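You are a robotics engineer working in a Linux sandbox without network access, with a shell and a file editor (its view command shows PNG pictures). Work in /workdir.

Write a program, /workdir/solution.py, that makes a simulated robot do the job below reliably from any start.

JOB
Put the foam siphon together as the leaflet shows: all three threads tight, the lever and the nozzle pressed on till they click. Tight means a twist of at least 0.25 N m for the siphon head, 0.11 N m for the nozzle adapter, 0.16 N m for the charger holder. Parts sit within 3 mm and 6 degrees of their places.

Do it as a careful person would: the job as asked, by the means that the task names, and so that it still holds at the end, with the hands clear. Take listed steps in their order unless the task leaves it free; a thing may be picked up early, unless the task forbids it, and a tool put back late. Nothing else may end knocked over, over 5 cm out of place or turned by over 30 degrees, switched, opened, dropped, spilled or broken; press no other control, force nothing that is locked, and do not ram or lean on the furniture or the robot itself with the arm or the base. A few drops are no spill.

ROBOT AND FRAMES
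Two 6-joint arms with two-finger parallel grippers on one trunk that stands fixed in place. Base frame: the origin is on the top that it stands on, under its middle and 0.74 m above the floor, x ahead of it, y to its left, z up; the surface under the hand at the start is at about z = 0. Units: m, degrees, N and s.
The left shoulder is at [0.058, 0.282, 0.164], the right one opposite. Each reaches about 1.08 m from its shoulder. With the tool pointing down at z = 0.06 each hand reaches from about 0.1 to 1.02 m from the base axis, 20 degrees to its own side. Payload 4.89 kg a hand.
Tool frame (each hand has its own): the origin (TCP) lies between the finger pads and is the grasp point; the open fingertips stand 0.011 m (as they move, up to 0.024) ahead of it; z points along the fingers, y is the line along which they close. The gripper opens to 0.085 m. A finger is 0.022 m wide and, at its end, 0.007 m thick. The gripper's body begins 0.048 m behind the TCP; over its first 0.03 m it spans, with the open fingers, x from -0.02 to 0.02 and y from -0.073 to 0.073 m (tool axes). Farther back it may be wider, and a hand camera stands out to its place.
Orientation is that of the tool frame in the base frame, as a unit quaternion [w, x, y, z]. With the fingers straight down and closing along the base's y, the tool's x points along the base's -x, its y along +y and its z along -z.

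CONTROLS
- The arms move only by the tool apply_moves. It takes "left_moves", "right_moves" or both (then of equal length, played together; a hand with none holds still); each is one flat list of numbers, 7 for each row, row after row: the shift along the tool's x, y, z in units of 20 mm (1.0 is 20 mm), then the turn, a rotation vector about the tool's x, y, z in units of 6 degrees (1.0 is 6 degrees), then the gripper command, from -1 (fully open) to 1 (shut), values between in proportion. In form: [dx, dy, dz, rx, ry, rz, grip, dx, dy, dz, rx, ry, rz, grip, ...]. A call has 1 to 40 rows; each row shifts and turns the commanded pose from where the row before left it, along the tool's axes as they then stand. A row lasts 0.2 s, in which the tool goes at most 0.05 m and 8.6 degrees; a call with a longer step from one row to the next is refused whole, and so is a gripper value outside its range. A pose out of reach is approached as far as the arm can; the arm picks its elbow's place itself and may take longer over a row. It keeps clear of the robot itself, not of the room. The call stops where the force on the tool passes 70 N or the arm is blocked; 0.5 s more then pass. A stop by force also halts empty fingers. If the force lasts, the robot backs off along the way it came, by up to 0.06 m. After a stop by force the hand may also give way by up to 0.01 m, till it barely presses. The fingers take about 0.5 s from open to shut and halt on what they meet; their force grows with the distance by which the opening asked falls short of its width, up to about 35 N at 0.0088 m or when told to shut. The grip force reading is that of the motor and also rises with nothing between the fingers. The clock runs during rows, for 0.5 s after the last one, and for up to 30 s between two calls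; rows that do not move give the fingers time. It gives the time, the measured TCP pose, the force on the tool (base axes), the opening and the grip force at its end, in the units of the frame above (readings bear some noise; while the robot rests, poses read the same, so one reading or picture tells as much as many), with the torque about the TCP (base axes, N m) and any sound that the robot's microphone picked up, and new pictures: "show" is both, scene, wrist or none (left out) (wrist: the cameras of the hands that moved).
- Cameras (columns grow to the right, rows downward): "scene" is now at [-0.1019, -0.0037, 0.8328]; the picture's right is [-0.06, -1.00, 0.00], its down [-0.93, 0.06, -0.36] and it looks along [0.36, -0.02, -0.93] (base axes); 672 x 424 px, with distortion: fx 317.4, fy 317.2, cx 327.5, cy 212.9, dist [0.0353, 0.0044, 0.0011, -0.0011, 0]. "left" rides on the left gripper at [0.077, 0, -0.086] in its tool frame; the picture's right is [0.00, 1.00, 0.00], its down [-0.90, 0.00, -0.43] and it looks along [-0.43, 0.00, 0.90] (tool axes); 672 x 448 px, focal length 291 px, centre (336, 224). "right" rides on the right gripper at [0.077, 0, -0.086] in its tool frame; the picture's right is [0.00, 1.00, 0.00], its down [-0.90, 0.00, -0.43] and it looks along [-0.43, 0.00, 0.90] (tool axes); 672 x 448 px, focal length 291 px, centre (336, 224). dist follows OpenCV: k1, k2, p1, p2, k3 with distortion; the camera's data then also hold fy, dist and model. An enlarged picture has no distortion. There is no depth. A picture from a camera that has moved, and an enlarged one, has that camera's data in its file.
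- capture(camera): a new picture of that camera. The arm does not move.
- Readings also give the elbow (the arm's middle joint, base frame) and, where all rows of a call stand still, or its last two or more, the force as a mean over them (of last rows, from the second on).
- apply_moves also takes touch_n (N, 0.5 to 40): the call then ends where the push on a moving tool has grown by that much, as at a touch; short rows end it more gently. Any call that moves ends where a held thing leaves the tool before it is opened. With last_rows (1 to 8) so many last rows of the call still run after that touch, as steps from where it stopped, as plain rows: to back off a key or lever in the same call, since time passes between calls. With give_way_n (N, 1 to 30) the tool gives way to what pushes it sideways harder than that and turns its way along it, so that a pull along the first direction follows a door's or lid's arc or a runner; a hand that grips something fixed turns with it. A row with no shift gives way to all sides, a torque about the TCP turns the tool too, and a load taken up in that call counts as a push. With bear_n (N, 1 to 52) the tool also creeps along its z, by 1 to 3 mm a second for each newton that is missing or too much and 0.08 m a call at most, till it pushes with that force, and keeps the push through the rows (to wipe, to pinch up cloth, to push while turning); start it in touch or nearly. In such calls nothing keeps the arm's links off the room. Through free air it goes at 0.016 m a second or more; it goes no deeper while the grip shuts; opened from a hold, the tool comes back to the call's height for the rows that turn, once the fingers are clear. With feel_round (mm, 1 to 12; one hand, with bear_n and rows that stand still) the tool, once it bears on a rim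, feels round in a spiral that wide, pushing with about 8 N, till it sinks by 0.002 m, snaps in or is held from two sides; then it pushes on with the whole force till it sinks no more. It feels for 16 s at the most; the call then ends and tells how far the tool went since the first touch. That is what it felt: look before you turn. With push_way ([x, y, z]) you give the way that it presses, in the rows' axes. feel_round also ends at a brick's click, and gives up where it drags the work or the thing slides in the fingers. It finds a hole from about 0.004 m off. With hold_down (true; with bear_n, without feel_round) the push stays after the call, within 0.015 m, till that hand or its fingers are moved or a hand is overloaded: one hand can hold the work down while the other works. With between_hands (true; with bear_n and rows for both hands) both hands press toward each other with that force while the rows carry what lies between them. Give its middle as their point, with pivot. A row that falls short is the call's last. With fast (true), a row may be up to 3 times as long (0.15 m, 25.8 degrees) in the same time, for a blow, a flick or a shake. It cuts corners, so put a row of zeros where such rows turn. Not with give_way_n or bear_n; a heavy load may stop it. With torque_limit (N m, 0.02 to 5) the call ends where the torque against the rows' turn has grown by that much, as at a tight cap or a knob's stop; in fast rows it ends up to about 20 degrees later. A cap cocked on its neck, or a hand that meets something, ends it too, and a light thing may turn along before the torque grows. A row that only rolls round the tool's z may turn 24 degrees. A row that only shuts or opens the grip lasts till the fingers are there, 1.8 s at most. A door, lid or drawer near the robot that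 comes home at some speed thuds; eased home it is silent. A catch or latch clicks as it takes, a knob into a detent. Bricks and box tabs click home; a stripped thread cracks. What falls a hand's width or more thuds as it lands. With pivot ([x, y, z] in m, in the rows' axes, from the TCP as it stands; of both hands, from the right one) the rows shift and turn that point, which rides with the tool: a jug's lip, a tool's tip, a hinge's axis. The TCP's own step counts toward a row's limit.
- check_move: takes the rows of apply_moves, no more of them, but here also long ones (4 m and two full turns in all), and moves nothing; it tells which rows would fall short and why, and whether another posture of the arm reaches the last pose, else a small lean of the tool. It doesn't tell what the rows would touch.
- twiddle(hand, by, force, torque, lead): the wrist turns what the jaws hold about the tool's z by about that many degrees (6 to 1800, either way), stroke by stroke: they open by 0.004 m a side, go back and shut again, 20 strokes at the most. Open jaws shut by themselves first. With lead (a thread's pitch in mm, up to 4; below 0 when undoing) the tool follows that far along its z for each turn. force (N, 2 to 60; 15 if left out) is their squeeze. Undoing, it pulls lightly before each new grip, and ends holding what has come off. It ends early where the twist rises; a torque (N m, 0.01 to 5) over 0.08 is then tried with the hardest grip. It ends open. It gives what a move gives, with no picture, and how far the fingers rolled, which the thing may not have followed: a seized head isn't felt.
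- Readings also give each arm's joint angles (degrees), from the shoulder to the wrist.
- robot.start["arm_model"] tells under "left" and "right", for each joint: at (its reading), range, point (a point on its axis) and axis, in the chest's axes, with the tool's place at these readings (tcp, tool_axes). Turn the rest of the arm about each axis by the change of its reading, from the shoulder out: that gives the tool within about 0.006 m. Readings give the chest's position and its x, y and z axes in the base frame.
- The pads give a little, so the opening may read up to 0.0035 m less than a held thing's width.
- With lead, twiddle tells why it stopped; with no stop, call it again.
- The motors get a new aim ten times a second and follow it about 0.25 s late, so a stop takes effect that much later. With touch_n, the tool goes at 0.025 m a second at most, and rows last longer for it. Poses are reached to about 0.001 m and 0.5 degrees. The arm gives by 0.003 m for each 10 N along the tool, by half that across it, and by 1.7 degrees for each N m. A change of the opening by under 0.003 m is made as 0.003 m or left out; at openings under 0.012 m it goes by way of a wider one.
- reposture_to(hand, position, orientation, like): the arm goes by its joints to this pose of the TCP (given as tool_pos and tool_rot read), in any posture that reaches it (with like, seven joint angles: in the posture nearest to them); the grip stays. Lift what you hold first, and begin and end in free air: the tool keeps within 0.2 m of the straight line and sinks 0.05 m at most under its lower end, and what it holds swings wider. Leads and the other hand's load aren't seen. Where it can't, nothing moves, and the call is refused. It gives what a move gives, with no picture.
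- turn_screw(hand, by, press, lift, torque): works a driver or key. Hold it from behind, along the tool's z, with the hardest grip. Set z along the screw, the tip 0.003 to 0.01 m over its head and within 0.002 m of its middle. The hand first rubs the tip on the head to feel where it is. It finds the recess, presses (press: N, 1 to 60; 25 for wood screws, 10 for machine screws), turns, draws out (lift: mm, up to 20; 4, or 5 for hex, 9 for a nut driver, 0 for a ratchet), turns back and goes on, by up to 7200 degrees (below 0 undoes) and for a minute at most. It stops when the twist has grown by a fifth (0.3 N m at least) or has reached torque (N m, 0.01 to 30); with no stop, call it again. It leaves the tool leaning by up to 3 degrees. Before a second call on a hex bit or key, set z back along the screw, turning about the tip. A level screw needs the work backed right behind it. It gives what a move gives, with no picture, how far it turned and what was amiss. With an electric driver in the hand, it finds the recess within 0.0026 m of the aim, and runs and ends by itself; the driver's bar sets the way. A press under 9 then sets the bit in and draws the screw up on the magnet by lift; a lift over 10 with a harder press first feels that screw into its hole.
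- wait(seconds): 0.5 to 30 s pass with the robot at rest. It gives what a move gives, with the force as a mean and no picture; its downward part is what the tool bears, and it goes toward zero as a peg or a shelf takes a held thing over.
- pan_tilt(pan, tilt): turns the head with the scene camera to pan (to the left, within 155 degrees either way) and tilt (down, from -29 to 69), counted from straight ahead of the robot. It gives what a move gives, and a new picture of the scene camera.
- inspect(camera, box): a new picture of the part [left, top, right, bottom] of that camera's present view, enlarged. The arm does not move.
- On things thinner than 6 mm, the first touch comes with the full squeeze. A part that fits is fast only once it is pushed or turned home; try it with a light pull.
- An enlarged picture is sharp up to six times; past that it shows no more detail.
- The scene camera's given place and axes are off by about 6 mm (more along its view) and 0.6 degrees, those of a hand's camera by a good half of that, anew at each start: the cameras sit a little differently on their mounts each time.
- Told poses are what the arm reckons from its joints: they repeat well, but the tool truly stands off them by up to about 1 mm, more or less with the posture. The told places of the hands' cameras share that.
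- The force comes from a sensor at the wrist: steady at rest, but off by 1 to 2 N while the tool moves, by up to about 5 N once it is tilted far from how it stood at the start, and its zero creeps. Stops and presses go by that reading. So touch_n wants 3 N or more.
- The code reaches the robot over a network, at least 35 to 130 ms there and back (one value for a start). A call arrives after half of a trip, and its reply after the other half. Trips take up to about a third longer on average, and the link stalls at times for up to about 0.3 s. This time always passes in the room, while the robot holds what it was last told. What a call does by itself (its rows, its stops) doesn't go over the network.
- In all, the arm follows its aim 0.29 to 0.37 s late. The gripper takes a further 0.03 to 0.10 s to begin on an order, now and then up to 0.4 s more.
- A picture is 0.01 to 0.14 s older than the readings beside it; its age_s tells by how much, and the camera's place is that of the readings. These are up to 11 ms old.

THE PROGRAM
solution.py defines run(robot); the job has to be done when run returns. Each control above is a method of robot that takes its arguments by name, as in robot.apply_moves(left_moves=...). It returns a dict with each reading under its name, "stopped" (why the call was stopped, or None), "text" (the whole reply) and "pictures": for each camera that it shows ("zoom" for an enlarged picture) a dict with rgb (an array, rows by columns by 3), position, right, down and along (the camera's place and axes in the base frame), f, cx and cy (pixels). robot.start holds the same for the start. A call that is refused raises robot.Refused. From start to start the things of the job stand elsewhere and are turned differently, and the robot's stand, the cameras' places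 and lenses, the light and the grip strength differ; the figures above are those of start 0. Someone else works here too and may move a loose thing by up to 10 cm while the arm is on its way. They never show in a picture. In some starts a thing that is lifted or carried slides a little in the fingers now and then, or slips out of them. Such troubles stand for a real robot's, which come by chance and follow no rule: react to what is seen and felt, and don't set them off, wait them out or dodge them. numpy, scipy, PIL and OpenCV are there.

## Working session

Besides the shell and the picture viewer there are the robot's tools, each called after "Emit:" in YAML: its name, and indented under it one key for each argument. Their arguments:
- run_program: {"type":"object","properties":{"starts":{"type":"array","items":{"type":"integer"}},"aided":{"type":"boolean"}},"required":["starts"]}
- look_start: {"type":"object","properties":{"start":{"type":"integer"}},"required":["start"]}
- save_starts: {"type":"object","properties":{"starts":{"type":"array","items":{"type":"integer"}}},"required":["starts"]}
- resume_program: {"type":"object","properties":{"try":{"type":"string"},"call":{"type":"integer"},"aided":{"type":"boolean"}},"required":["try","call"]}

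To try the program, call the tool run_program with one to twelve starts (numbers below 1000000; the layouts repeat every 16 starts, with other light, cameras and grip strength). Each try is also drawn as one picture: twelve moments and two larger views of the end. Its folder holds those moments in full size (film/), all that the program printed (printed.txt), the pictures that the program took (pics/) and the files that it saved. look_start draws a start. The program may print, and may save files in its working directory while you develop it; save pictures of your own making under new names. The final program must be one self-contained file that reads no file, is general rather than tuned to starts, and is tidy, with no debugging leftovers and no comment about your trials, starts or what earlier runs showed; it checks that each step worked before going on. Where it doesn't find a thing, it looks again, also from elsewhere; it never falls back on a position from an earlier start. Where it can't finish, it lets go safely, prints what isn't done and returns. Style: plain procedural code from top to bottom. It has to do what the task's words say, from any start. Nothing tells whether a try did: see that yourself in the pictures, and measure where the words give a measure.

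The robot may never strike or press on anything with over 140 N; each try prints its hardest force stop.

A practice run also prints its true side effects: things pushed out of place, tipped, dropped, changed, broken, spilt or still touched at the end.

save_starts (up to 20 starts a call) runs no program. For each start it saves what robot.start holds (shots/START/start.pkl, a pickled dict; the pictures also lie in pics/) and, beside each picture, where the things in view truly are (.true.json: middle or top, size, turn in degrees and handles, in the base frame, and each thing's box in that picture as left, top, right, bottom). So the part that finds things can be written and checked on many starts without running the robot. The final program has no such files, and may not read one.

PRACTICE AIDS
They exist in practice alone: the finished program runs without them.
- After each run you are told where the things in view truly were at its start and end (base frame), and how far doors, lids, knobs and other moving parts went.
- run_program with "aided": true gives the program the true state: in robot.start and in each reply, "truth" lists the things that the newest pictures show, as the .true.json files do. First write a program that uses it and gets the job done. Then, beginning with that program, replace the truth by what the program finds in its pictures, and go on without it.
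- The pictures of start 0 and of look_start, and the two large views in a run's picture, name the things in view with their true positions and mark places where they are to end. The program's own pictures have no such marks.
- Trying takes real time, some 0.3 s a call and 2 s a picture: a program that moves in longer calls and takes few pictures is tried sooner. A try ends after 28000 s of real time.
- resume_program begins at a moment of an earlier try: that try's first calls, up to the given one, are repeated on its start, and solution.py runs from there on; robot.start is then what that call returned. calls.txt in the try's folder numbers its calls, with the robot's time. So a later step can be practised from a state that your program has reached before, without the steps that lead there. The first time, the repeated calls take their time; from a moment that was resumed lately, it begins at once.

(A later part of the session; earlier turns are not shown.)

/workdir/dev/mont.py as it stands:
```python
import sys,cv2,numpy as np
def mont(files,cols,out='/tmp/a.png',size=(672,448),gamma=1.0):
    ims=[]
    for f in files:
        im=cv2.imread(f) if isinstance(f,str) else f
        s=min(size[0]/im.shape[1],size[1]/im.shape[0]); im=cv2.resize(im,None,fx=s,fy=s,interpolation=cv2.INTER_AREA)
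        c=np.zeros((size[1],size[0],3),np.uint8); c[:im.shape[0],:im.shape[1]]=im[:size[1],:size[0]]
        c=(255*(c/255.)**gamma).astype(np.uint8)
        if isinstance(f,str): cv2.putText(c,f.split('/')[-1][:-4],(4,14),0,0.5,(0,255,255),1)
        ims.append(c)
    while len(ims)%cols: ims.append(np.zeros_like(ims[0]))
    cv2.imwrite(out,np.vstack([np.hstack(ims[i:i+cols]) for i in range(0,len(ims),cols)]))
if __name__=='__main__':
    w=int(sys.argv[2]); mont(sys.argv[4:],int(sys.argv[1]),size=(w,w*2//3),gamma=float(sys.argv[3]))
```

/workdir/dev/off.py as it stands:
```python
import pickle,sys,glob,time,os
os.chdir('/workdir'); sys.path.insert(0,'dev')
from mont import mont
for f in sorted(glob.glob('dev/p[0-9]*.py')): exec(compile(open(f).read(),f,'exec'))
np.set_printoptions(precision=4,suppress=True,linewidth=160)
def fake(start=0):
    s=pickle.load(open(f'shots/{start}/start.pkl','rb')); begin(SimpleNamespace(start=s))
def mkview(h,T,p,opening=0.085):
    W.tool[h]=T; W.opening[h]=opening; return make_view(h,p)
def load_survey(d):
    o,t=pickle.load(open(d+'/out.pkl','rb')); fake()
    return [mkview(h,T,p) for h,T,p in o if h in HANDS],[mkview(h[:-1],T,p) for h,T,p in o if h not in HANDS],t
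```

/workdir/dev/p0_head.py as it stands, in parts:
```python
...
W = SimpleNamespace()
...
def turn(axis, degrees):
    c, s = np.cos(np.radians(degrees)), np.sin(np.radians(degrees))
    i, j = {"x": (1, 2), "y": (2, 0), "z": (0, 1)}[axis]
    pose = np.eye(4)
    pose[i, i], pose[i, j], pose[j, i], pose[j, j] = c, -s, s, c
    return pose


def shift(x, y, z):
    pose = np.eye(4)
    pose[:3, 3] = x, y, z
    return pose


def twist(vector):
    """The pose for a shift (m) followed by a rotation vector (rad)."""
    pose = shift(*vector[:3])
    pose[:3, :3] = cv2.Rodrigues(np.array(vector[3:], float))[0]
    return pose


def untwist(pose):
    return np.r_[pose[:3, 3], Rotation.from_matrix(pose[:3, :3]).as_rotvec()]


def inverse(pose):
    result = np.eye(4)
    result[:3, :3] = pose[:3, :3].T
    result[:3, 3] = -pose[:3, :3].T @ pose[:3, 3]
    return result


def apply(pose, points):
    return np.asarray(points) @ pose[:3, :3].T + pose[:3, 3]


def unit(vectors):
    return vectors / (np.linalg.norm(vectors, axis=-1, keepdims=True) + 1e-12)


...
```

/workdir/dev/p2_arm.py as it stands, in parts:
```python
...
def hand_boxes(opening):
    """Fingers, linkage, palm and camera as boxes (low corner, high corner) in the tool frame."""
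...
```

View /tmp/a.png

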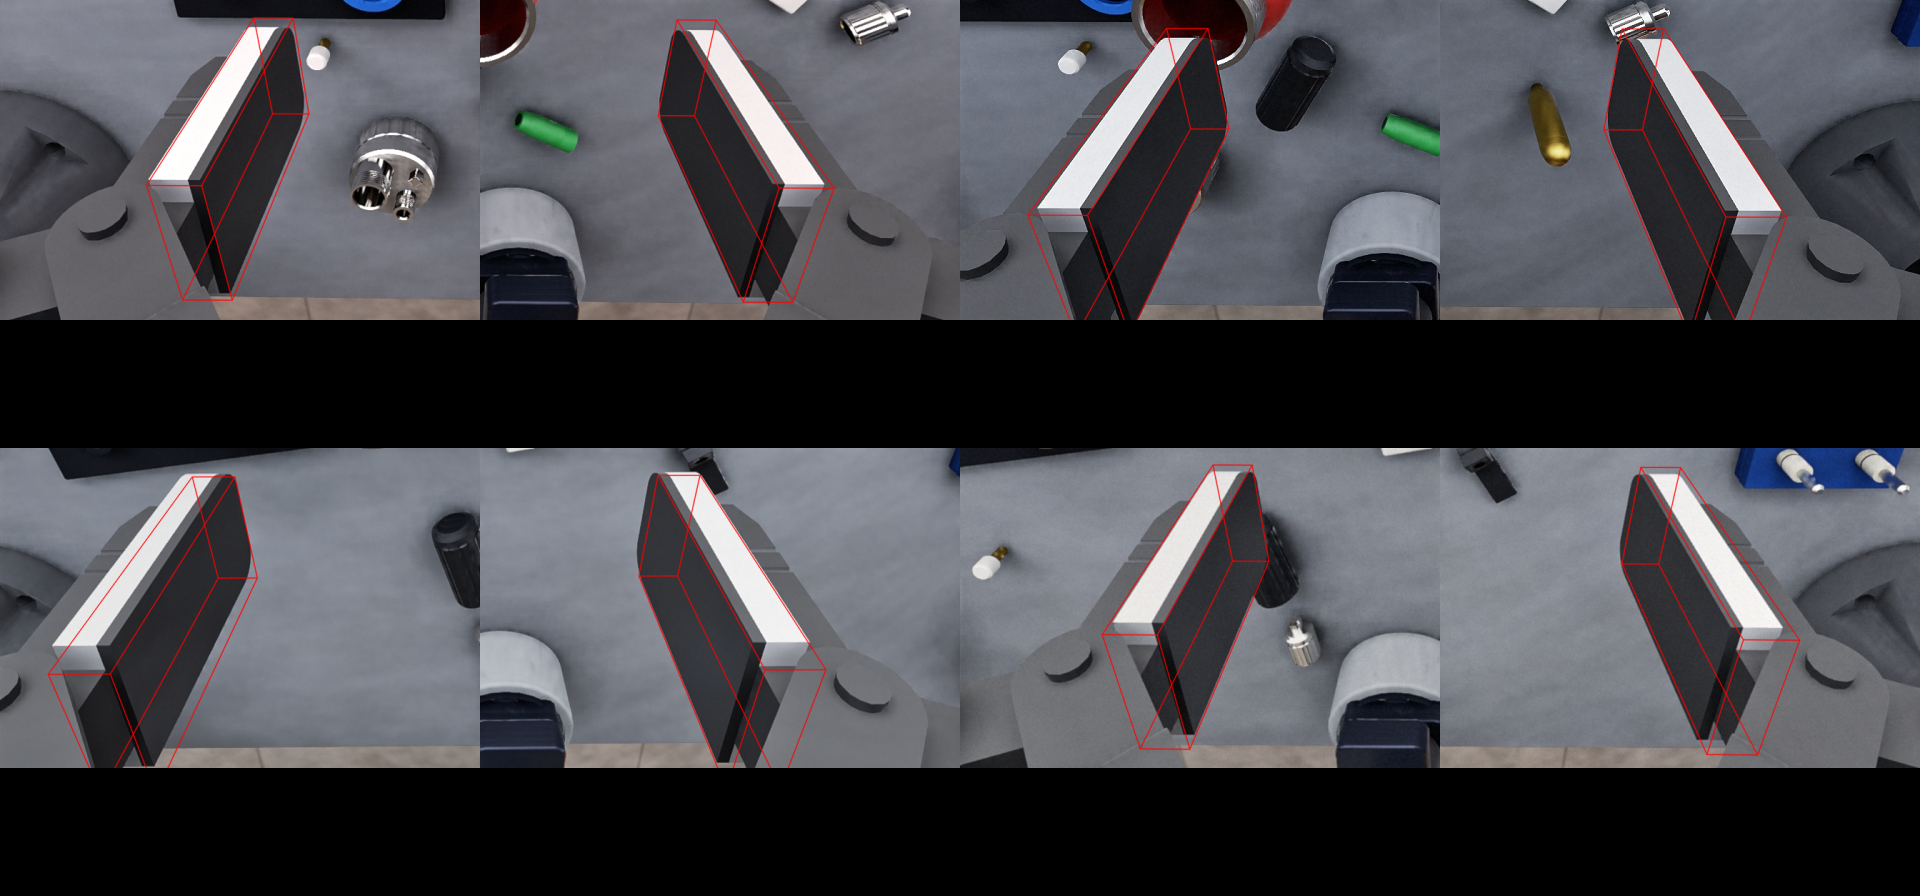

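```bash
cd /workdir; mv dev/p4_camera.py dev/old_sift.py; cat > dev/p4_camera.py <<'E'
# ---------------------------------------------------------------- pictures, and fitting shapes to them

def make_view(hand, picture):
    """A picture with its camera's pose as told; W.mount holds what must be added to that."""
    told = shift(*picture["position"])
    axes = np.array([picture["right"], picture["down"], picture["along"]], float).T
    told[:3, :3] = Rotation.from_matrix(axes).as_matrix()
    return SimpleNamespace(hand=hand, told=told, rgb=np.array(picture["rgb"], np.uint8), f=picture["f"],
                           middle=np.array([picture["cx"], picture["cy"]]) - 0.5,
                           tool=W.tool[hand], opening=W.opening[hand], edges={})


def camera_of(view):
    return view.told @ W.mount[view.hand]


def project(view, points):
    local = apply(inverse(camera_of(view)), points)
    return view.middle + view.f * local[..., :2] / np.maximum(local[..., 2:], 1e-3)


def in_frame(view, pixels, border=3):
    return np.all((pixels > border) & (pixels < np.array(view.rgb.shape[1::-1]) - 1 - border), axis=-1)


def sample(image, pixels):
    """The picture's values at a table (rows by columns) of places."""
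    return cv2.remap(image, pixels.astype(np.float32), None, cv2.INTER_LINEAR, borderMode=cv2.BORDER_REPLICATE)


def solid_outline(solid, eye, spacing):
    """Points, directions and weights of the lines that a solid shows to an eye, all in the solid's frame."""
    lines, rings = [], []
    if solid.profile is None:
        sides = np.array([eye < solid.box[0], eye > solid.box[1]])
        for k, a, b in itertools.product(range(3), (0, 1), (0, 1)):
            i, j = (k + 1) % 3, (k + 2) % 3
            ends = solid.box.copy()
            ends[:, i], ends[:, j] = solid.box[a, i], solid.box[b, j]
            if sides[a, i] or sides[b, j]:
                lines.append((*ends, 0.5 if sides[a, i] and sides[b, j] else 1))
    else:
        corners, normals = solid.profile, solid.normals
        bearing, reach = np.arctan2(eye[1], eye[0]), np.hypot(eye[0], eye[1])
        for (r, z), (r2, z2), normal, before in zip(corners, np.roll(corners, -1, 0), normals, np.roll(normals, 1, 0)):
            cosine = (normal @ (r, z - eye[2])) / (normal[0] * reach + 1e-12)
            for phi in bearing + np.arccos(cosine) * np.array([1, -1]) if abs(cosine) < 1 and r + r2 else ():
                u = np.array([np.cos(phi), np.sin(phi)])
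                lines.append((np.r_[r * u, z], np.r_[r2 * u, z2], 1))
            phi = bearing + np.linspace(0, 2 * np.pi, int(2 * np.pi * r / spacing), endpoint=False)
            toward = np.c_[reach * np.cos(phi - bearing) - r, np.full(len(phi), eye[2] - z)]
            facing = (toward @ normal > 0).astype(int) + (toward @ before > 0)
            weight = np.where(facing == 1, 1.0, np.where(facing == 2, 0.5 * (normal @ before < 0.85), 0))
            rings.append(np.c_[r * np.cos(phi), r * np.sin(phi), 0 * phi + z, -np.sin(phi), np.cos(phi), 0 * phi, weight])
    for a, b, weight in lines:
        count = round(np.linalg.norm(b - a) / spacing)
        shares = (np.arange(count)[:, None] + 0.5) / max(count, 1)
        rings.append(np.c_[a + shares * (b - a), np.tile([*unit(b - a), weight], (count, 1))])
    rows = np.vstack(rings)
    return rows[rows[:, 6] > 0]


def behind_boxes(boxes, points, eye):
    way = (eye - points + 1e-9)[:, None, None, :]
    shares = (boxes[None] - points[:, None, None, :]) / way
    enter, leave = shares.min(2).max(2), shares.max(2).min(2)
    return ((enter < leave) & (leave > 0) & (enter < 1)).any(1)


def behind_balls(balls, points, eye):
    away = np.linalg.norm(balls[:, :3] - eye, axis=1)
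    in_line = unit(points - eye) @ unit(balls[:, :3] - eye).T > np.sqrt(1 - np.minimum(balls[:, 3] / away, 1) ** 2)
    return (in_line & (away + balls[:, 3] < np.linalg.norm(points - eye, axis=1)[:, None])).any(1)


SIGHT_STEPS = np.r_[np.arange(0.0005, 0.03, 0.001), np.arange(0.03, 0.09, 0.002)][:, None, None]


def behind_solid(solid, points, eye):
    if solid.profile is None:
        return behind_boxes(solid.box[None] + np.array([[0.0002], [-0.0002]]), points, eye)
    ray = (points + SIGHT_STEPS * unit(eye - points)) / CELL
    rows = np.clip(ray[..., 2] - solid.box[0, 2] / CELL + 2, 0, solid.cells.shape[0] - 1).astype(int)
    columns = np.minimum(np.hypot(ray[..., 0], ray[..., 1]), solid.cells.shape[1] - 1).astype(int)
    return solid.cells[rows, columns].any(0)


def outline(shape, pose, view, spacing, blockers=None):
    """The lines of a shape that a view should show: points and directions in the shape's frame, and weights."""
    camera = camera_of(view)[:3, 3]
    eye = apply(inverse(pose), camera)
    rows = []
    for solid in shape.solids:
        part = solid_outline(solid, apply(inverse(solid.pose), eye), spacing)
        rows.append(np.c_[apply(solid.pose, part[:, :3]), part[:, 3:6] @ solid.pose[:3, :3].T, part[:, 6]])
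    rows = np.vstack(rows)
    rows = rows[in_frame(view, project(view, apply(pose, rows[:, :3])))]
    for solid in shape.solids:
        to_solid = inverse(solid.pose)
        rows = rows[~behind_solid(solid, apply(to_solid, rows[:, :3]), apply(to_solid, eye))]
    if blockers is not None:
        points, to_tool = apply(pose, rows[:, :3]), inverse(view.tool)
        hidden = behind_boxes(hand_boxes(view.opening)[:-1], apply(to_tool, points), apply(to_tool, camera))
        rows = rows[~hidden & ~behind_balls(blockers, points, camera)]
    return rows[:, :3], rows[:, 3:6], rows[:, 6]


def pixels_and_normals(view, pose, points, directions):
    pixels = project(view, apply(pose, points))
    along = unit(project(view, apply(pose, points + 1e-4 * directions)) - pixels)
    return pixels, along[:, ::-1] * (1, -1)


def find_edges(view, pixels, normals, reach):
    """For each point, how far along its normal the nearest clear edge lies (pixels), and how clear it is."""
    blur = 1.5 if view.f > 600 else 0.7
    if "smooth" not in view.edges:
        view.edges["smooth"] = cv2.GaussianBlur(view.rgb.astype(np.float32), (0, 0), blur)
    steps = np.arange(-np.ceil(reach) - 3, np.ceil(reach) + 4)
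    across = pixels[:, None] + steps[:, None] * normals[:, None]
    along = blur * normals[:, None, ::-1] * (1, -1)
    profile = sum(sample(view.edges["smooth"], across + k * along) for k in (-2, -1, 0, 1, 2)) / 5
    slope = np.linalg.norm(profile[:, 2:] - profile[:, :-2], axis=2) / 2
    before, here, after = slope[:, :-2], slope[:, 1:-1], slope[:, 2:]
    offsets = steps[2:-2] + np.clip(0.5 * (before - after) / (before - 2 * here + after - 1e-6), -0.5, 0.5)
    clear = ((here >= before) & (here > after)) * here ** 2 / (here ** 2 + (5 / blur) ** 2)
    best = np.argmax(clear * here ** 0.25 * np.exp(-2 * (offsets / reach) ** 2), axis=1)
    rows = np.arange(len(pixels))
    return offsets[rows, best], clear[rows, best]


def fit(shape, pose, views, spread, reaches=(0.002, 0.0012, 0.0007, 0.0004), blockers=None, spacing=0.0012):
    """Move a shape till its lines lie on the pictures' edges. Gives the pose and the share of lines that do.

    The pose may stray from the given one by about spread (three shifts, three turns in degrees, in its own axes).
    """
    spread = np.array(spread) * (1, 1, 1, np.pi / 180, np.pi / 180, np.pi / 180)
    expected, agreement = pose, 0.0
    for reach in reaches:
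        outlines = [outline(shape, pose, view, spacing, blockers) for view in views]
        for _ in range(3):
            matrix, pull, agreed, total = np.diag(spread ** -2), untwist(inverse(pose) @ expected) / spread ** 2, 0, 1e-9
            for view, (points, directions, weights) in zip(views, outlines):
                if len(points) < 5:
                    continue
                camera = camera_of(view)
                local = apply(inverse(camera) @ pose, points)
                pixels, normals = pixels_and_normals(view, pose, points, directions)
                window = max(reach * view.f / np.median(local[:, 2]), 1.5)
                offsets, clear = find_edges(view, pixels, normals, window)
                push = np.c_[normals, -(normals * local[:, :2]).sum(1) / local[:, 2]] * view.f / local[:, 2:]
                push = push @ camera[:3, :3].T @ pose[:3, :3]
                rates = np.c_[push, np.cross(points, push)]
                agrees = weights * clear / (1 + (1.6 * offsets / window) ** 4)
                trust = agrees * 6 / window ** 2 * min(1, 60 / len(points))
                matrix, pull = matrix + (rates.T * trust) @ rates, pull + (rates.T * trust) @ offsets
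                agreed, total = agreed + agrees.sum(), total + weights.sum()
            pose, agreement = pose @ twist(np.linalg.solve(matrix, pull)), agreed / total
    return pose, agreement


E
cat > dev/p1_shapes.py <<'E'
# ---------------------------------------------------------------- shapes (dimensions in mm)

CELL = 0.0002


def lathe(profile, at=(0, 0, 0)):
    """A turned solid from the (radius, height) corners of its section, counterclockwise."""
    profile = np.array(profile, float) / 1000
    radius, low, high = profile[:, 0].max(), profile[:, 1].min(), profile[:, 1].max()
    cells = np.zeros((int((high - low) / CELL) + 5, int(radius / CELL) + 3), np.uint8)
    cv2.fillPoly(cells, [np.round((profile - (0, low)) / CELL + (0, 2)).astype(np.int32)], 1)
    return SimpleNamespace(profile=profile, pose=shift(*np.divide(at, 1000)),
                           normals=unit((np.roll(profile, -1, 0) - profile)[:, ::-1] * (1, -1)),
                           box=np.array([(-radius, -radius, low), (radius, radius, high)]),
                           cells=cv2.erode(cells, np.ones((3, 3), np.uint8)) > 0)


def block(low, high, pose=np.eye(4)):
    return SimpleNamespace(profile=None, pose=pose, box=np.array([low, high], float) / 1000)


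E
cat >> dev/off.py <<'E'
def draw(view,shape,pose,spacing=0.0007,blockers=None,gamma=0.8,im=None,up=1,col=None):
    if im is None:
        im=(255*(view.rgb[:,:,::-1]/255)**gamma).astype('uint8').copy()
        if up!=1: im=cv2.resize(im,None,fx=up,fy=up,interpolation=cv2.INTER_CUBIC)
    P,T,w=outline(shape,pose,view,spacing,blockers)
    for u,k in zip((project(view,apply(pose,P))+.5)*up-.5,w): cv2.circle(im,tuple((u*16).astype(int)),12,col or ((0,0,255) if k>.6 else (0,255,0)),-1,cv2.LINE_AA,4)
    return im
def mm(p): return (untwist(p)*[1e3,1e3,1e3,57.3,57.3,57.3]).round(2)
E
cat > /tmp/t.py <<'E'
exec(open('dev/off.py').read())
def pads(p):
    x,y0,y1,y2,z0,z1=p
    return SimpleNamespace(solids=[block((-x,y0,z0),(x,y1,z1)),block((-x,y1,z0),(x,y2,z1)),block((-x,-y1,z0),(x,-y0,z1)),block((-x,-y2,z0),(x,-y1,z1))])
sh=pads([11,42.55,43.8,48.9,-26.5,11])
ims=[]
for d in sys.argv[1:]:
    V,F,t=load_survey(d)
    for f in (F[:2],F[2:]):
        best=[]
        for dx in itertools.product((-.003,0,.003),repeat=3):
            p,a=fit(sh,f[0].tool@shift(*dx),f,(.005,)*3+(.5,)*3,reaches=(.002,.001,.0005,.00025),spacing=.002); best.append((a,p))
        a,p=max(best,key=lambda b:b[0]); print(sorted(round(b[0],2) for b in best)[::3])
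        p,a=fit(sh,p,f,(.005,)*3+(2,)*3,reaches=(.0005,.00025,.00015),spacing=.0005)
        print(a,mm(inverse(f[0].told)@f[0].tool@inverse(p)@f[0].told))
        ims+=[draw(v,sh,p)[:,90:560] for v in f]
mont(ims,4,size=(470,448))
E
python3 /tmp/t.py runs/007_start0 runs/007_start1
```

```text
[np.float64(0.2), np.float64(0.23), np.float64(0.25), np.float64(0.27), np.float64(0.29), np.float64(0.31), np.float64(0.41), np.float64(0.52), np.float64(0.68)]
0.5871847752824989 [-1.6   0.11 -3.03  0.27 -0.2  -0.38]
[np.float64(0.19), np.float64(0.21), np.float64(0.27), np.float64(0.28), np.float64(0.3), np.float64(0.31), np.float64(0.34), np.float64(0.37), np.float64(0.52)]
0.5487820893421497 [ 1.99 -0.24  4.9   0.37 -0.26 -0.15]
[np.float64(0.14), np.float64(0.15), np.float64(0.17), np.float64(0.18), np.float64(0.2), np.float64(0.23), np.float64(0.27), np.float64(0.33), np.float64(0.38)]
0.5955753981512287 [ 4.1   1.04  5.55 -0.28  0.51  0.14]
[np.float64(0.18), np.float64(0.22), np.float64(0.24), np.float64(0.25), np.float64(0.3), np.float64(0.32), np.float64(0.33), np.float64(0.51), np.float64(0.66)]
0.558842995850126 [-2.03 -0.08 -2.81 -0.04 -0.41 -0.26]
```

View /tmp/a.png

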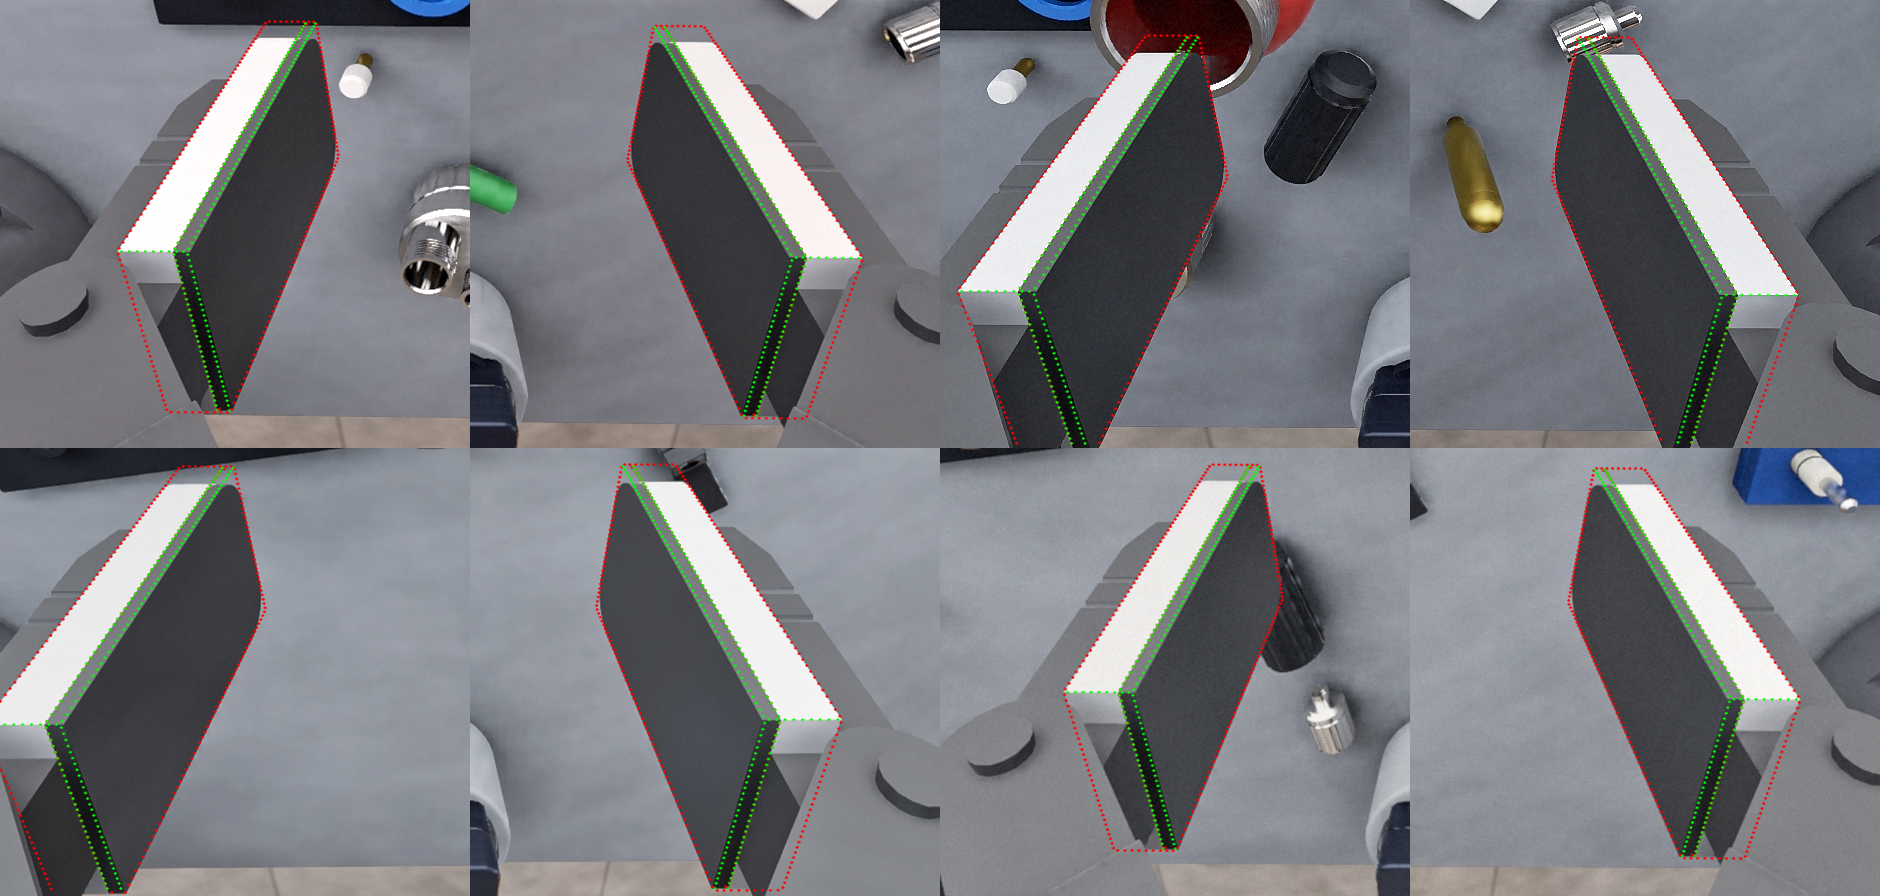

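```bash
cd /workdir; cat >> dev/p4_camera.py <<'E'
def edge_map(view, level):
    """Where a picture, halved so many times, has edges, and their direction (as a doubled angle)."""
    if level not in view.edges:
        image = view.rgb.astype(np.float32)
        for _ in range(level):
            image = cv2.pyrDown(image)
        image = cv2.GaussianBlur(image, (0, 0), 0.7)
        dx, dy = (cv2.Sobel(image, -1, i, 1 - i, scale=1 / 8) for i in (1, 0))
        xx, yy, xy = (dx * dx).sum(2), (dy * dy).sum(2), (dx * dy).sum(2)
        scale = xx + yy + 30 + 0.5 * cv2.GaussianBlur(xx + yy, (0, 0), 1.5)
        view.edges[level] = np.dstack([xx - yy, 2 * xy]) / scale[..., None]
    return view.edges[level]


def grid(step, x, y, z=0.0):
    """Shifts in steps of this size, up to x, y and z either way."""
    ticks = [step * np.arange(-round(size / step), round(size / step) + 1) for size in (x, y, z)]
    return np.array(list(itertools.product(*ticks)))


def search(shape, pose, views, shifts, step, blockers=None):
    """The shift (base frame) that brings a shape's lines best onto edges. Gives the pose and its score."""
    scores, total = np.zeros(len(shifts)), 0.0
    for view in views:
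        points, directions, weights = outline(shape, pose, view, max(2 * step, shape.size / 25), blockers)
        if len(points) < 5:
            continue
        _, normals = pixels_and_normals(view, pose, points, directions)
        camera = camera_of(view)
        local = apply(inverse(camera) @ pose, points).astype(np.float32)
        level = int(np.clip(np.round(np.log2(0.8 * step * view.f / np.median(local[:, 2]))), 0, 4))
        local = local + (shifts @ camera[:3, :3]).astype(np.float32)[:, None]
        pixels = (view.middle.astype(np.float32) + np.float32(view.f) * local[..., :2] / local[..., 2:]) / 2 ** level
        doubled = np.c_[normals[:, 0] ** 2 - normals[:, 1] ** 2, 2 * normals[:, 0] * normals[:, 1]] * weights[:, None]
        scores += sample(edge_map(view, level), pixels).reshape(len(shifts), -1) @ doubled.ravel().astype(np.float32)
        total += weights.sum()
    best = np.argmax(scores)
    return shift(*shifts[best]) @ pose, scores[best] / (total + 20)


E
cat > dev/geo.py <<'E'
exec(open('dev/off.py').read())
def mk(*s): return SimpleNamespace(solids=list(s),size=0.05)
PADS=mk(*[b for s in (1,-1) for b in (block((-11,min(s*42.55,s*43.8),-26.5),(11,max(s*42.55,s*43.8),11)),block((7.5,min(s*43.8,s*48.9),-26.5),(11,max(s*43.8,s*48.9),7.8)))])
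def cal(F):
    for f in (F[:2],F[2:]):
        p,s=search(PADS,f[0].tool,f,grid(.001,.008,.008,.008),.001)
        p,a=fit(PADS,p,f,(.005,)*3+(1,)*3,reaches=(.001,.0005,.00025,.00015),spacing=.0005)
        W.mount[f[0].hand]=inverse(f[0].told)@f[0].tool@inverse(p)@f[0].told
        print(round(s,2),round(a,2),mm(W.mount[f[0].hand]))
G={
'bottle':(dict(R=29,z1=116,r2=23,z2=128,rn=22,ri=18.5,c=1.2),lambda p:mk(lathe([(0,0),(p.R-3,0),(p.R,3),(p.R,p.z1),(p.r2,p.z2),(p.rn,p.z2),(p.rn,146),(p.ri+p.c,146),(p.ri,146-p.c),(p.ri,p.z2),(25,p.z1),(25,4),(0,4)]))),
'sieve':(dict(rb=17,z1=22,z2=24,rf=22,rc=14.5,ri=11.3),lambda p:mk(lathe([(0,0),(p.rb,0),(p.rb,p.z1),(p.rf,p.z1),(p.rf,p.z2),(p.rc,p.z2),(p.rc,36),(p.ri,36),(p.ri,2),(0,2)]))),
'gasket':(dict(ri=16,R=22,H=5),lambda p:mk(lathe([(p.ri,0),(p.R,0),(p.R,p.H),(p.ri,p.H)]))),
'head':(dict(R=29,H=34,c=1.5,sx=14.5,sr=11.5,si=9.8,tx=-15.5,tr=7,ti=4,th=50,py=-21,pw=3.5,ph=42),lambda p:mk(lathe([(23,0),(p.R,0),(p.R,p.H-p.c),(p.R-p.c,p.H),(0,p.H),(0,28),(23,28)]),lathe([(0,p.H),(p.sr,p.H),(p.sr,56),(p.si,56),(p.si,p.H+1),(0,p.H+1)],(p.sx,0,0)),lathe([(0,p.H),(p.tr,p.H),(p.tr,p.th),(p.ti,p.th),(p.ti,p.H+1),(0,p.H+1)],(p.tx,0,0)),block((-p.pw,p.py-p.pw,p.H),(p.pw,p.py+p.pw,p.ph)))),
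'valve':(dict(rs=3,z1=13,R=6,c=1),lambda p:mk(lathe([(0,0),(p.rs,0),(p.rs,p.z1),(p.R,p.z1),(p.R,24-p.c),(p.R-p.c,24),(0,24)]))),
'adapter':(dict(ri=7.7,R=10.5,z1=24,r2=8,z2=26,rs=4,c=1),lambda p:mk(lathe([(p.ri,0),(p.R,0),(p.R,p.z1),(p.r2,p.z2),(p.rs,p.z2),(p.rs,36-p.c),(p.rs-p.c,36),(0,36),(0,22),(p.ri,22)]))),
'charger':(dict(rn=4.2,z1=6,z2=14,R=9,z3=56,r4=6.5,z4=62,r5=2.5),lambda p:mk(lathe([(0,0),(p.rn,0),(p.rn,p.z1),(p.R,p.z2),(p.R,p.z3),(p.r4,p.z4),(p.r5,65),(0,65)]))),
'holder':(dict(ri=12,R=15,z1=56,r2=10),lambda p:mk(lathe([(p.ri,0),(p.R,0),(p.R,p.z1),(p.r2,60),(0,60),(0,54),(p.ri,54)]))),
'nozzle':(dict(ri=4.5,R=8,z1=30,r2=6,rt=4),lambda p:mk(lathe([(p.ri,0),(p.R,0),(p.R,p.z1),(p.r2,42),(p.rt,42)]))),
'lever':(dict(y0=7,y1=7,H=18,a=36,L=46,t=4.5,bz=15,by=7),lambda p:mk(block((-8,-p.y0,0),(8,p.y1,p.H)),block((-8,-p.L,-p.t/2),(8,0,p.t/2),shift(0,-p.by/1e3,p.bz/1e3)@turn('x',p.a)))),
}
NAMES=dict(bottle='siphon bottle',sieve='infusion sieve',gasket='head gasket',head='siphon head',valve='piston valve',adapter='nozzle adapter',charger='gas charger',holder='charger holder',nozzle='foam nozzle',lever='siphon lever')
def build(n,d): return G[n][1](SimpleNamespace(**d))
def score(sh,pose,views,reach,B):
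    a=t=0
    for v in views:
        P,T,w=outline(sh,pose,v,.0006,B)
        if len(P)<5: continue
        u,n=pixels_and_normals(v,pose,P,T); win=reach*v.f/np.linalg.norm(camera_of(v)[:3,3]-pose[:3,3])
        o,c=find_edges(v,u,n,2*win); a+=(w*c/(1+(o/win)**2)).sum(); t+=w.sum()
    return a/t
def tune(n,d,pose,views,B,spread=(.003,)*3+(2,2,20)):
    for step,reach in ((1,.0006),(.5,.0004),(.4,.0003),(.2,.0002),(.1,.00015)):
        pose,a=fit(build(n,d),pose,views,spread,reaches=(reach*2,reach*1.5),blockers=B,spacing=.0006)
        best=score(build(n,d),pose,views,reach,B)
        for k in d:
            for sg in (1,-1):
                for it in range(4):
                    e=dict(d); e[k]=round(d[k]+sg*step,2); s=score(build(n,e),pose,views,reach,B)
                    if s<=best+1e-4: break
                    d,best=e,s
    return d,pose,best
if __name__=='__main__':
    V,F,truth=load_survey('runs/007_start0'); cal(F)
    o=pickle.load(open('runs/006_start0/out.pkl','rb')); ims=[]; res={}
    use=dict(bottle=(0,1,2,3),sieve=(0,1,2),gasket=(0,1,3),head=(0,1),valve=(0,1,2),adapter=(0,1,2),charger=(1,2,3),holder=(0,1,3),nozzle=(0,1,2),lever=(0,1,3))
    for n in sys.argv[1:] or G:
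        h='left' if n in('charger','adapter') else 'right'
        views=[mkview(h,np.eye(4),o[NAMES[n],i][0]) for i in use[n]]
        t=truth[NAMES[n]]; c=np.array(t['centre']); H=t['size'][2]; d=dict(G[n][0]); sh=build(n,d); best=[]
        for yaw in range(0,360,10) if n in('head','adapter','holder','nozzle','lever') else (0,):
            if t['tilt']==0: ps=[shift(*c)@turn('z',yaw)@shift(0,0,-H/2)]
            elif n=='lever': ps=[shift(*c)@turn('z',yaw)@turn('y',s)@shift(0,.018,-.003) for s in(90,-90)]
            else: ps=[shift(*c)@turn('z',yaw)@turn('y',90)@shift(0,0,-H/2)]
            best+=[search(sh,p,views,grid(.001,.005,.005,.001),.001) for p in ps]
        pose,s=max(best,key=lambda b:b[1])
        pose,a=fit(sh,pose,views,(.003,)*3+(2,2,20))
        d,pose,b=tune(n,d,pose,views,None); res[n]=(d,pose)
        print(n,round(s,2),round(a,2),round(b,2),d,'mid',apply(pose,[0,0,H/2]),c,'axis',pose[:3,2],flush=True)
        for v in views[:2]:
            im=draw(v,build(n,d),pose,.001); ims.append(im)
    mont(ims,4,size=(510,340))
E
time python3 dev/geo.py
```

```text
0.51 0.64 [-1.58  0.14 -3.04  0.29 -0.2  -0.37]
0.5 0.56 [ 1.99 -0.22  4.9   0.39 -0.26 -0.15]
bottle 0.53 0.48 0.52 {'R': 29, 'z1': 115.5, 'r2': 22.4, 'z2': 130.0, 'rn': 22.5, 'ri': 18.9, 'c': 1.0} mid [0.2952 0.0435 0.0728] [0.295 0.043 0.073] axis [-0.0017  0.0005  1.    ]
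sieve 0.38 0.41 0.32 {'rb': 15.5, 'z1': 22, 'z2': 24.1, 'rf': 21.9, 'rc': 14.7, 'ri': 11.3} mid [0.38   0.2015 0.0192] [0.38  0.203 0.018] axis [0.0058 0.0699 0.9975]
gasket 0.67 0.55 0.42 {'ri': 16.1, 'R': 22.1, 'H': 4.7} mid [0.2404 0.1499 0.0223] [0.24  0.15  0.023] axis [-0.0149 -0.0178  0.9997]
head 0.33 0.45 0.55 {'R': 29.1, 'H': 34.1, 'c': 1.8, 'sx': 15.0, 'sr': 11.8, 'si': 10.3, 'tx': -15.3, 'tr': 7, 'ti': 4.8, 'th': 48, 'py': -20.9, 'pw': -0.1, 'ph': 42} mid [0.0871 0.1479 0.0283] [0.087 0.148 0.028] axis [0.0007 0.0013 1.    ]
valve 0.48 0.35 0.46 {'rs': 3.5, 'z1': 14, 'R': 6, 'c': 1} mid [0.1781 0.1898 0.0117] [0.178 0.19  0.012] axis [ 0.0231 -0.0164  0.9996]
adapter 0.28 0.47 0.39 {'ri': 8.7, 'R': 9.5, 'z1': 23.4, 'r2': 7.9, 'z2': 26, 'rs': 4.1, 'c': 1.4} mid [ 0.2048 -0.2166  0.0109] [ 0.205 -0.216  0.011] axis [ 0.4777 -0.8785  0.0038]
charger 0.58 0.59 0.48 {'rn': 4.3, 'z1': 3.2, 'z2': 13.7, 'R': 8.8, 'z3': 56.1, 'r4': 6.7, 'z4': 61.6, 'r5': 3.8} mid [ 0.144  -0.1622  0.0327] [ 0.144 -0.162  0.033] axis [0.0022 0.0052 1.    ]
holder 0.49 0.47 0.46 {'ri': 12, 'R': 14.9, 'z1': 56.8, 'r2': 9.4} mid [0.1611 0.0533 0.0156] [0.161 0.053 0.015] axis [ 0.8562 -0.5166 -0.0008]
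nozzle 0.49 0.61 0.53 {'ri': 7.7, 'R': 7.9, 'z1': 27.6, 'r2': 6.6, 'rt': 4.4} mid [ 0.1113 -0.0182  0.0078] [ 0.111 -0.018  0.008] axis [ 0.4505  0.8927 -0.0061]
lever 0.34 0.41 0.41 {'y0': 7, 'y1': 6.1, 'H': 18, 'a': 36, 'L': 42.2, 't': 4.3, 'bz': 15, 'by': 7} mid [0.3971 0.0961 0.008 ] [0.406 0.116 0.008] axis [ 0.5114 -0.8594 -0.0026]
real	0m15.229s
user	0m15.084s
sys	0m0.334s
```

View /tmp/a.png

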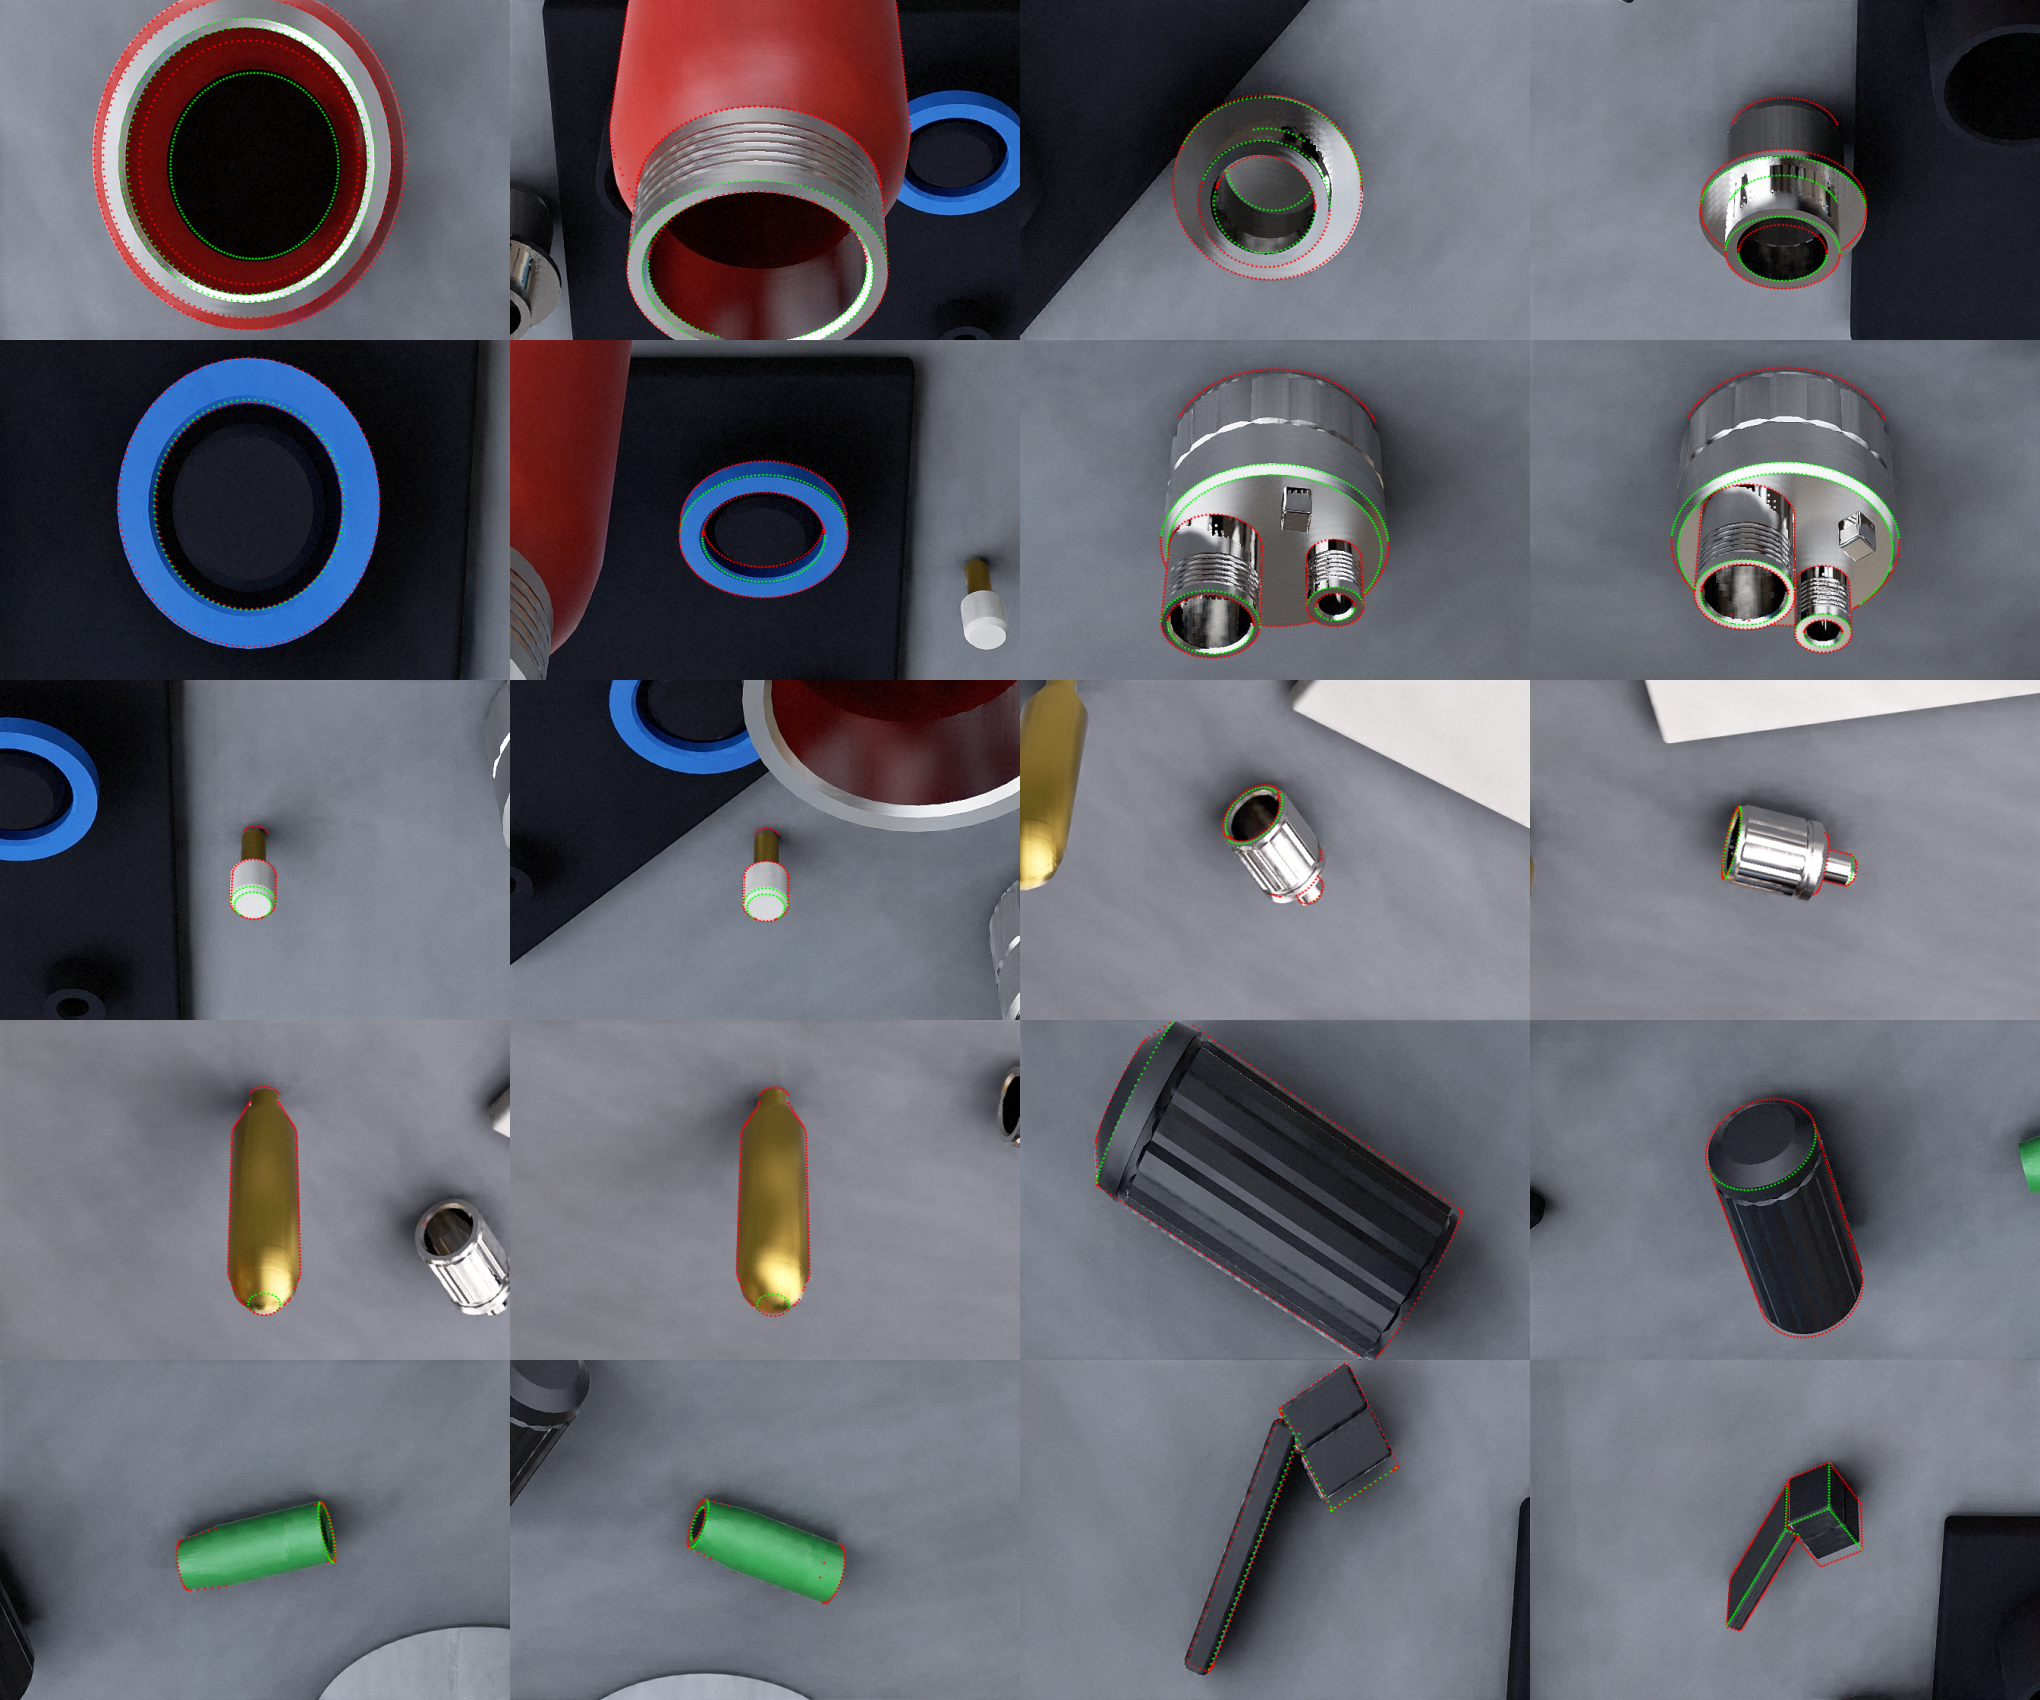

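```bash
cd /workdir; ls dev
python3 - <<'E'
s=open('dev/p4_camera.py').read()
s=s.replace("ray[..., 2] - solid.box[0, 2] / CELL + 2, 0,","ray[..., 2] - solid.box[0, 2] / CELL + 2.5, 0,").replace("np.minimum(np.hypot(ray[..., 0], ray[..., 1]), solid","np.minimum(np.hypot(ray[..., 0], ray[..., 1]) + 0.5, solid")
open('dev/p4_camera.py','w').write(s)
s=open('dev/geo.py').read()
s=s.replace("dict(rb=17,z1=22,z2=24,rf=22,rc=14.5,ri=11.3)","dict(rb=17,z1=22,z2=24,rf=22,rc=14.5,ri=11.3)")
s=s.replace("dict(R=29,H=34,c=1.5,sx=14.5,sr=11.5,si=9.8,tx=-15.5,tr=7,ti=4,th=50,py=-21,pw=3.5,ph=42)","dict(R=29,H=34,c=1.8,sx=15,sr=11.8,si=10.3,tx=-15.3,tr=7,ti=4.8,th=48,py=-19.5,pw=3.5,ph=42)")
s=s.replace("dict(y0=7,y1=7,H=18,a=36,L=46,t=4.5,bz=15,by=7)","dict(y0=6.5,y1=6.5,H=16,a=36,L=42.5,t=4.3,bz=13,by=6.5)")
s=s.replace("pose,a=fit(sh,pose,views,(.003,)*3+(2,2,20))","pose,a=fit(sh,pose,views,(.003,)*3+(2,2,20)) if t['tilt'] else fit(sh,pose,views,(.003,)*3+(.1,.1,20))")
s=s.replace("d,pose,b=tune(n,d,pose,views,None)","d,pose,b=tune(n,d,pose,views,None,(.003,)*3+((2,2,20) if t['tilt'] else (.05,.05,20)))")
s=s.replace("im=draw(v,build(n,d),pose,.001); ims.append(im)","im=draw(v,build(n,d),pose,.0007,up=2); c=project(v,apply(pose,[0,-.01*(n=='lever'),H/2]))*2; w=int(v.f*2*max(.022,.62*max(t['size']))/np.linalg.norm(camera_of(v)[:3,3]-pose[:3,3])); ims.append(cv2.getRectSubPix(im,(2*w,2*w),tuple(c)))")
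s=s.replace("mont(ims,4,size=(510,340))","mont(ims,4,size=(500,500))")
open('dev/geo.py','w').write(s)
E
python3 dev/geo.py sieve head valve adapter nozzle lever
```

```text
base.py
build.sh
geo.py
mont.py
off.py
old_sift.py
p0_head.py
p1_shapes.py
p2_arm.py
p3_move.py
p4_camera.py
t_survey.py
0.51 0.64 [-1.58  0.14 -3.04  0.29 -0.2  -0.37]
0.5 0.56 [ 1.99 -0.22  4.9   0.39 -0.26 -0.15]
sieve 0.39 0.36 0.31 {'rb': 16, 'z1': 22.1, 'z2': 24.7, 'rf': 22.1, 'rc': 14.9, 'ri': 12.1} mid [0.38   0.2023 0.0201] [0.38  0.203 0.018] axis [-0.0014  0.0006  1.    ]
head 0.35 0.64 0.51 {'R': 29, 'H': 34, 'c': 1.7, 'sx': 15, 'sr': 11.8, 'si': 10.3, 'tx': -15.3, 'tr': 7, 'ti': 4.8, 'th': 48, 'py': -20.5, 'pw': 0.0, 'ph': 42} mid [0.0871 0.1479 0.0283] [0.087 0.148 0.028] axis [0.0008 0.0005 1.    ]
valve 0.48 0.37 0.48 {'rs': 3.5, 'z1': 14, 'R': 6.1, 'c': 1.1} mid [0.1783 0.1896 0.0117] [0.178 0.19  0.012] axis [-0.0004 -0.0008  1.    ]
adapter 0.28 0.47 0.38 {'ri': 9.3, 'R': 9.8, 'z1': 24, 'r2': 7.5, 'z2': 26, 'rs': 3.6, 'c': 0.6} mid [ 0.205  -0.2165  0.0103] [ 0.205 -0.216  0.011] axis [ 0.479  -0.8776  0.0197]
nozzle 0.48 0.61 0.51 {'ri': 7.7, 'R': 7.8, 'z1': 28.4, 'r2': 6.5, 'rt': 4.4} mid [ 0.1113 -0.0182  0.0078] [ 0.111 -0.018  0.008] axis [ 0.4513  0.8924 -0.0059]
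lever 0.41 0.6 0.49 {'y0': 6.6, 'y1': 6.5, 'H': 16, 'a': 36, 'L': 43.0, 't': 4.2, 'bz': 13, 'by': 6.5} mid [0.3983 0.094  0.0074] [0.406 0.116 0.008] axis [ 0.5124 -0.8586 -0.0145]
```

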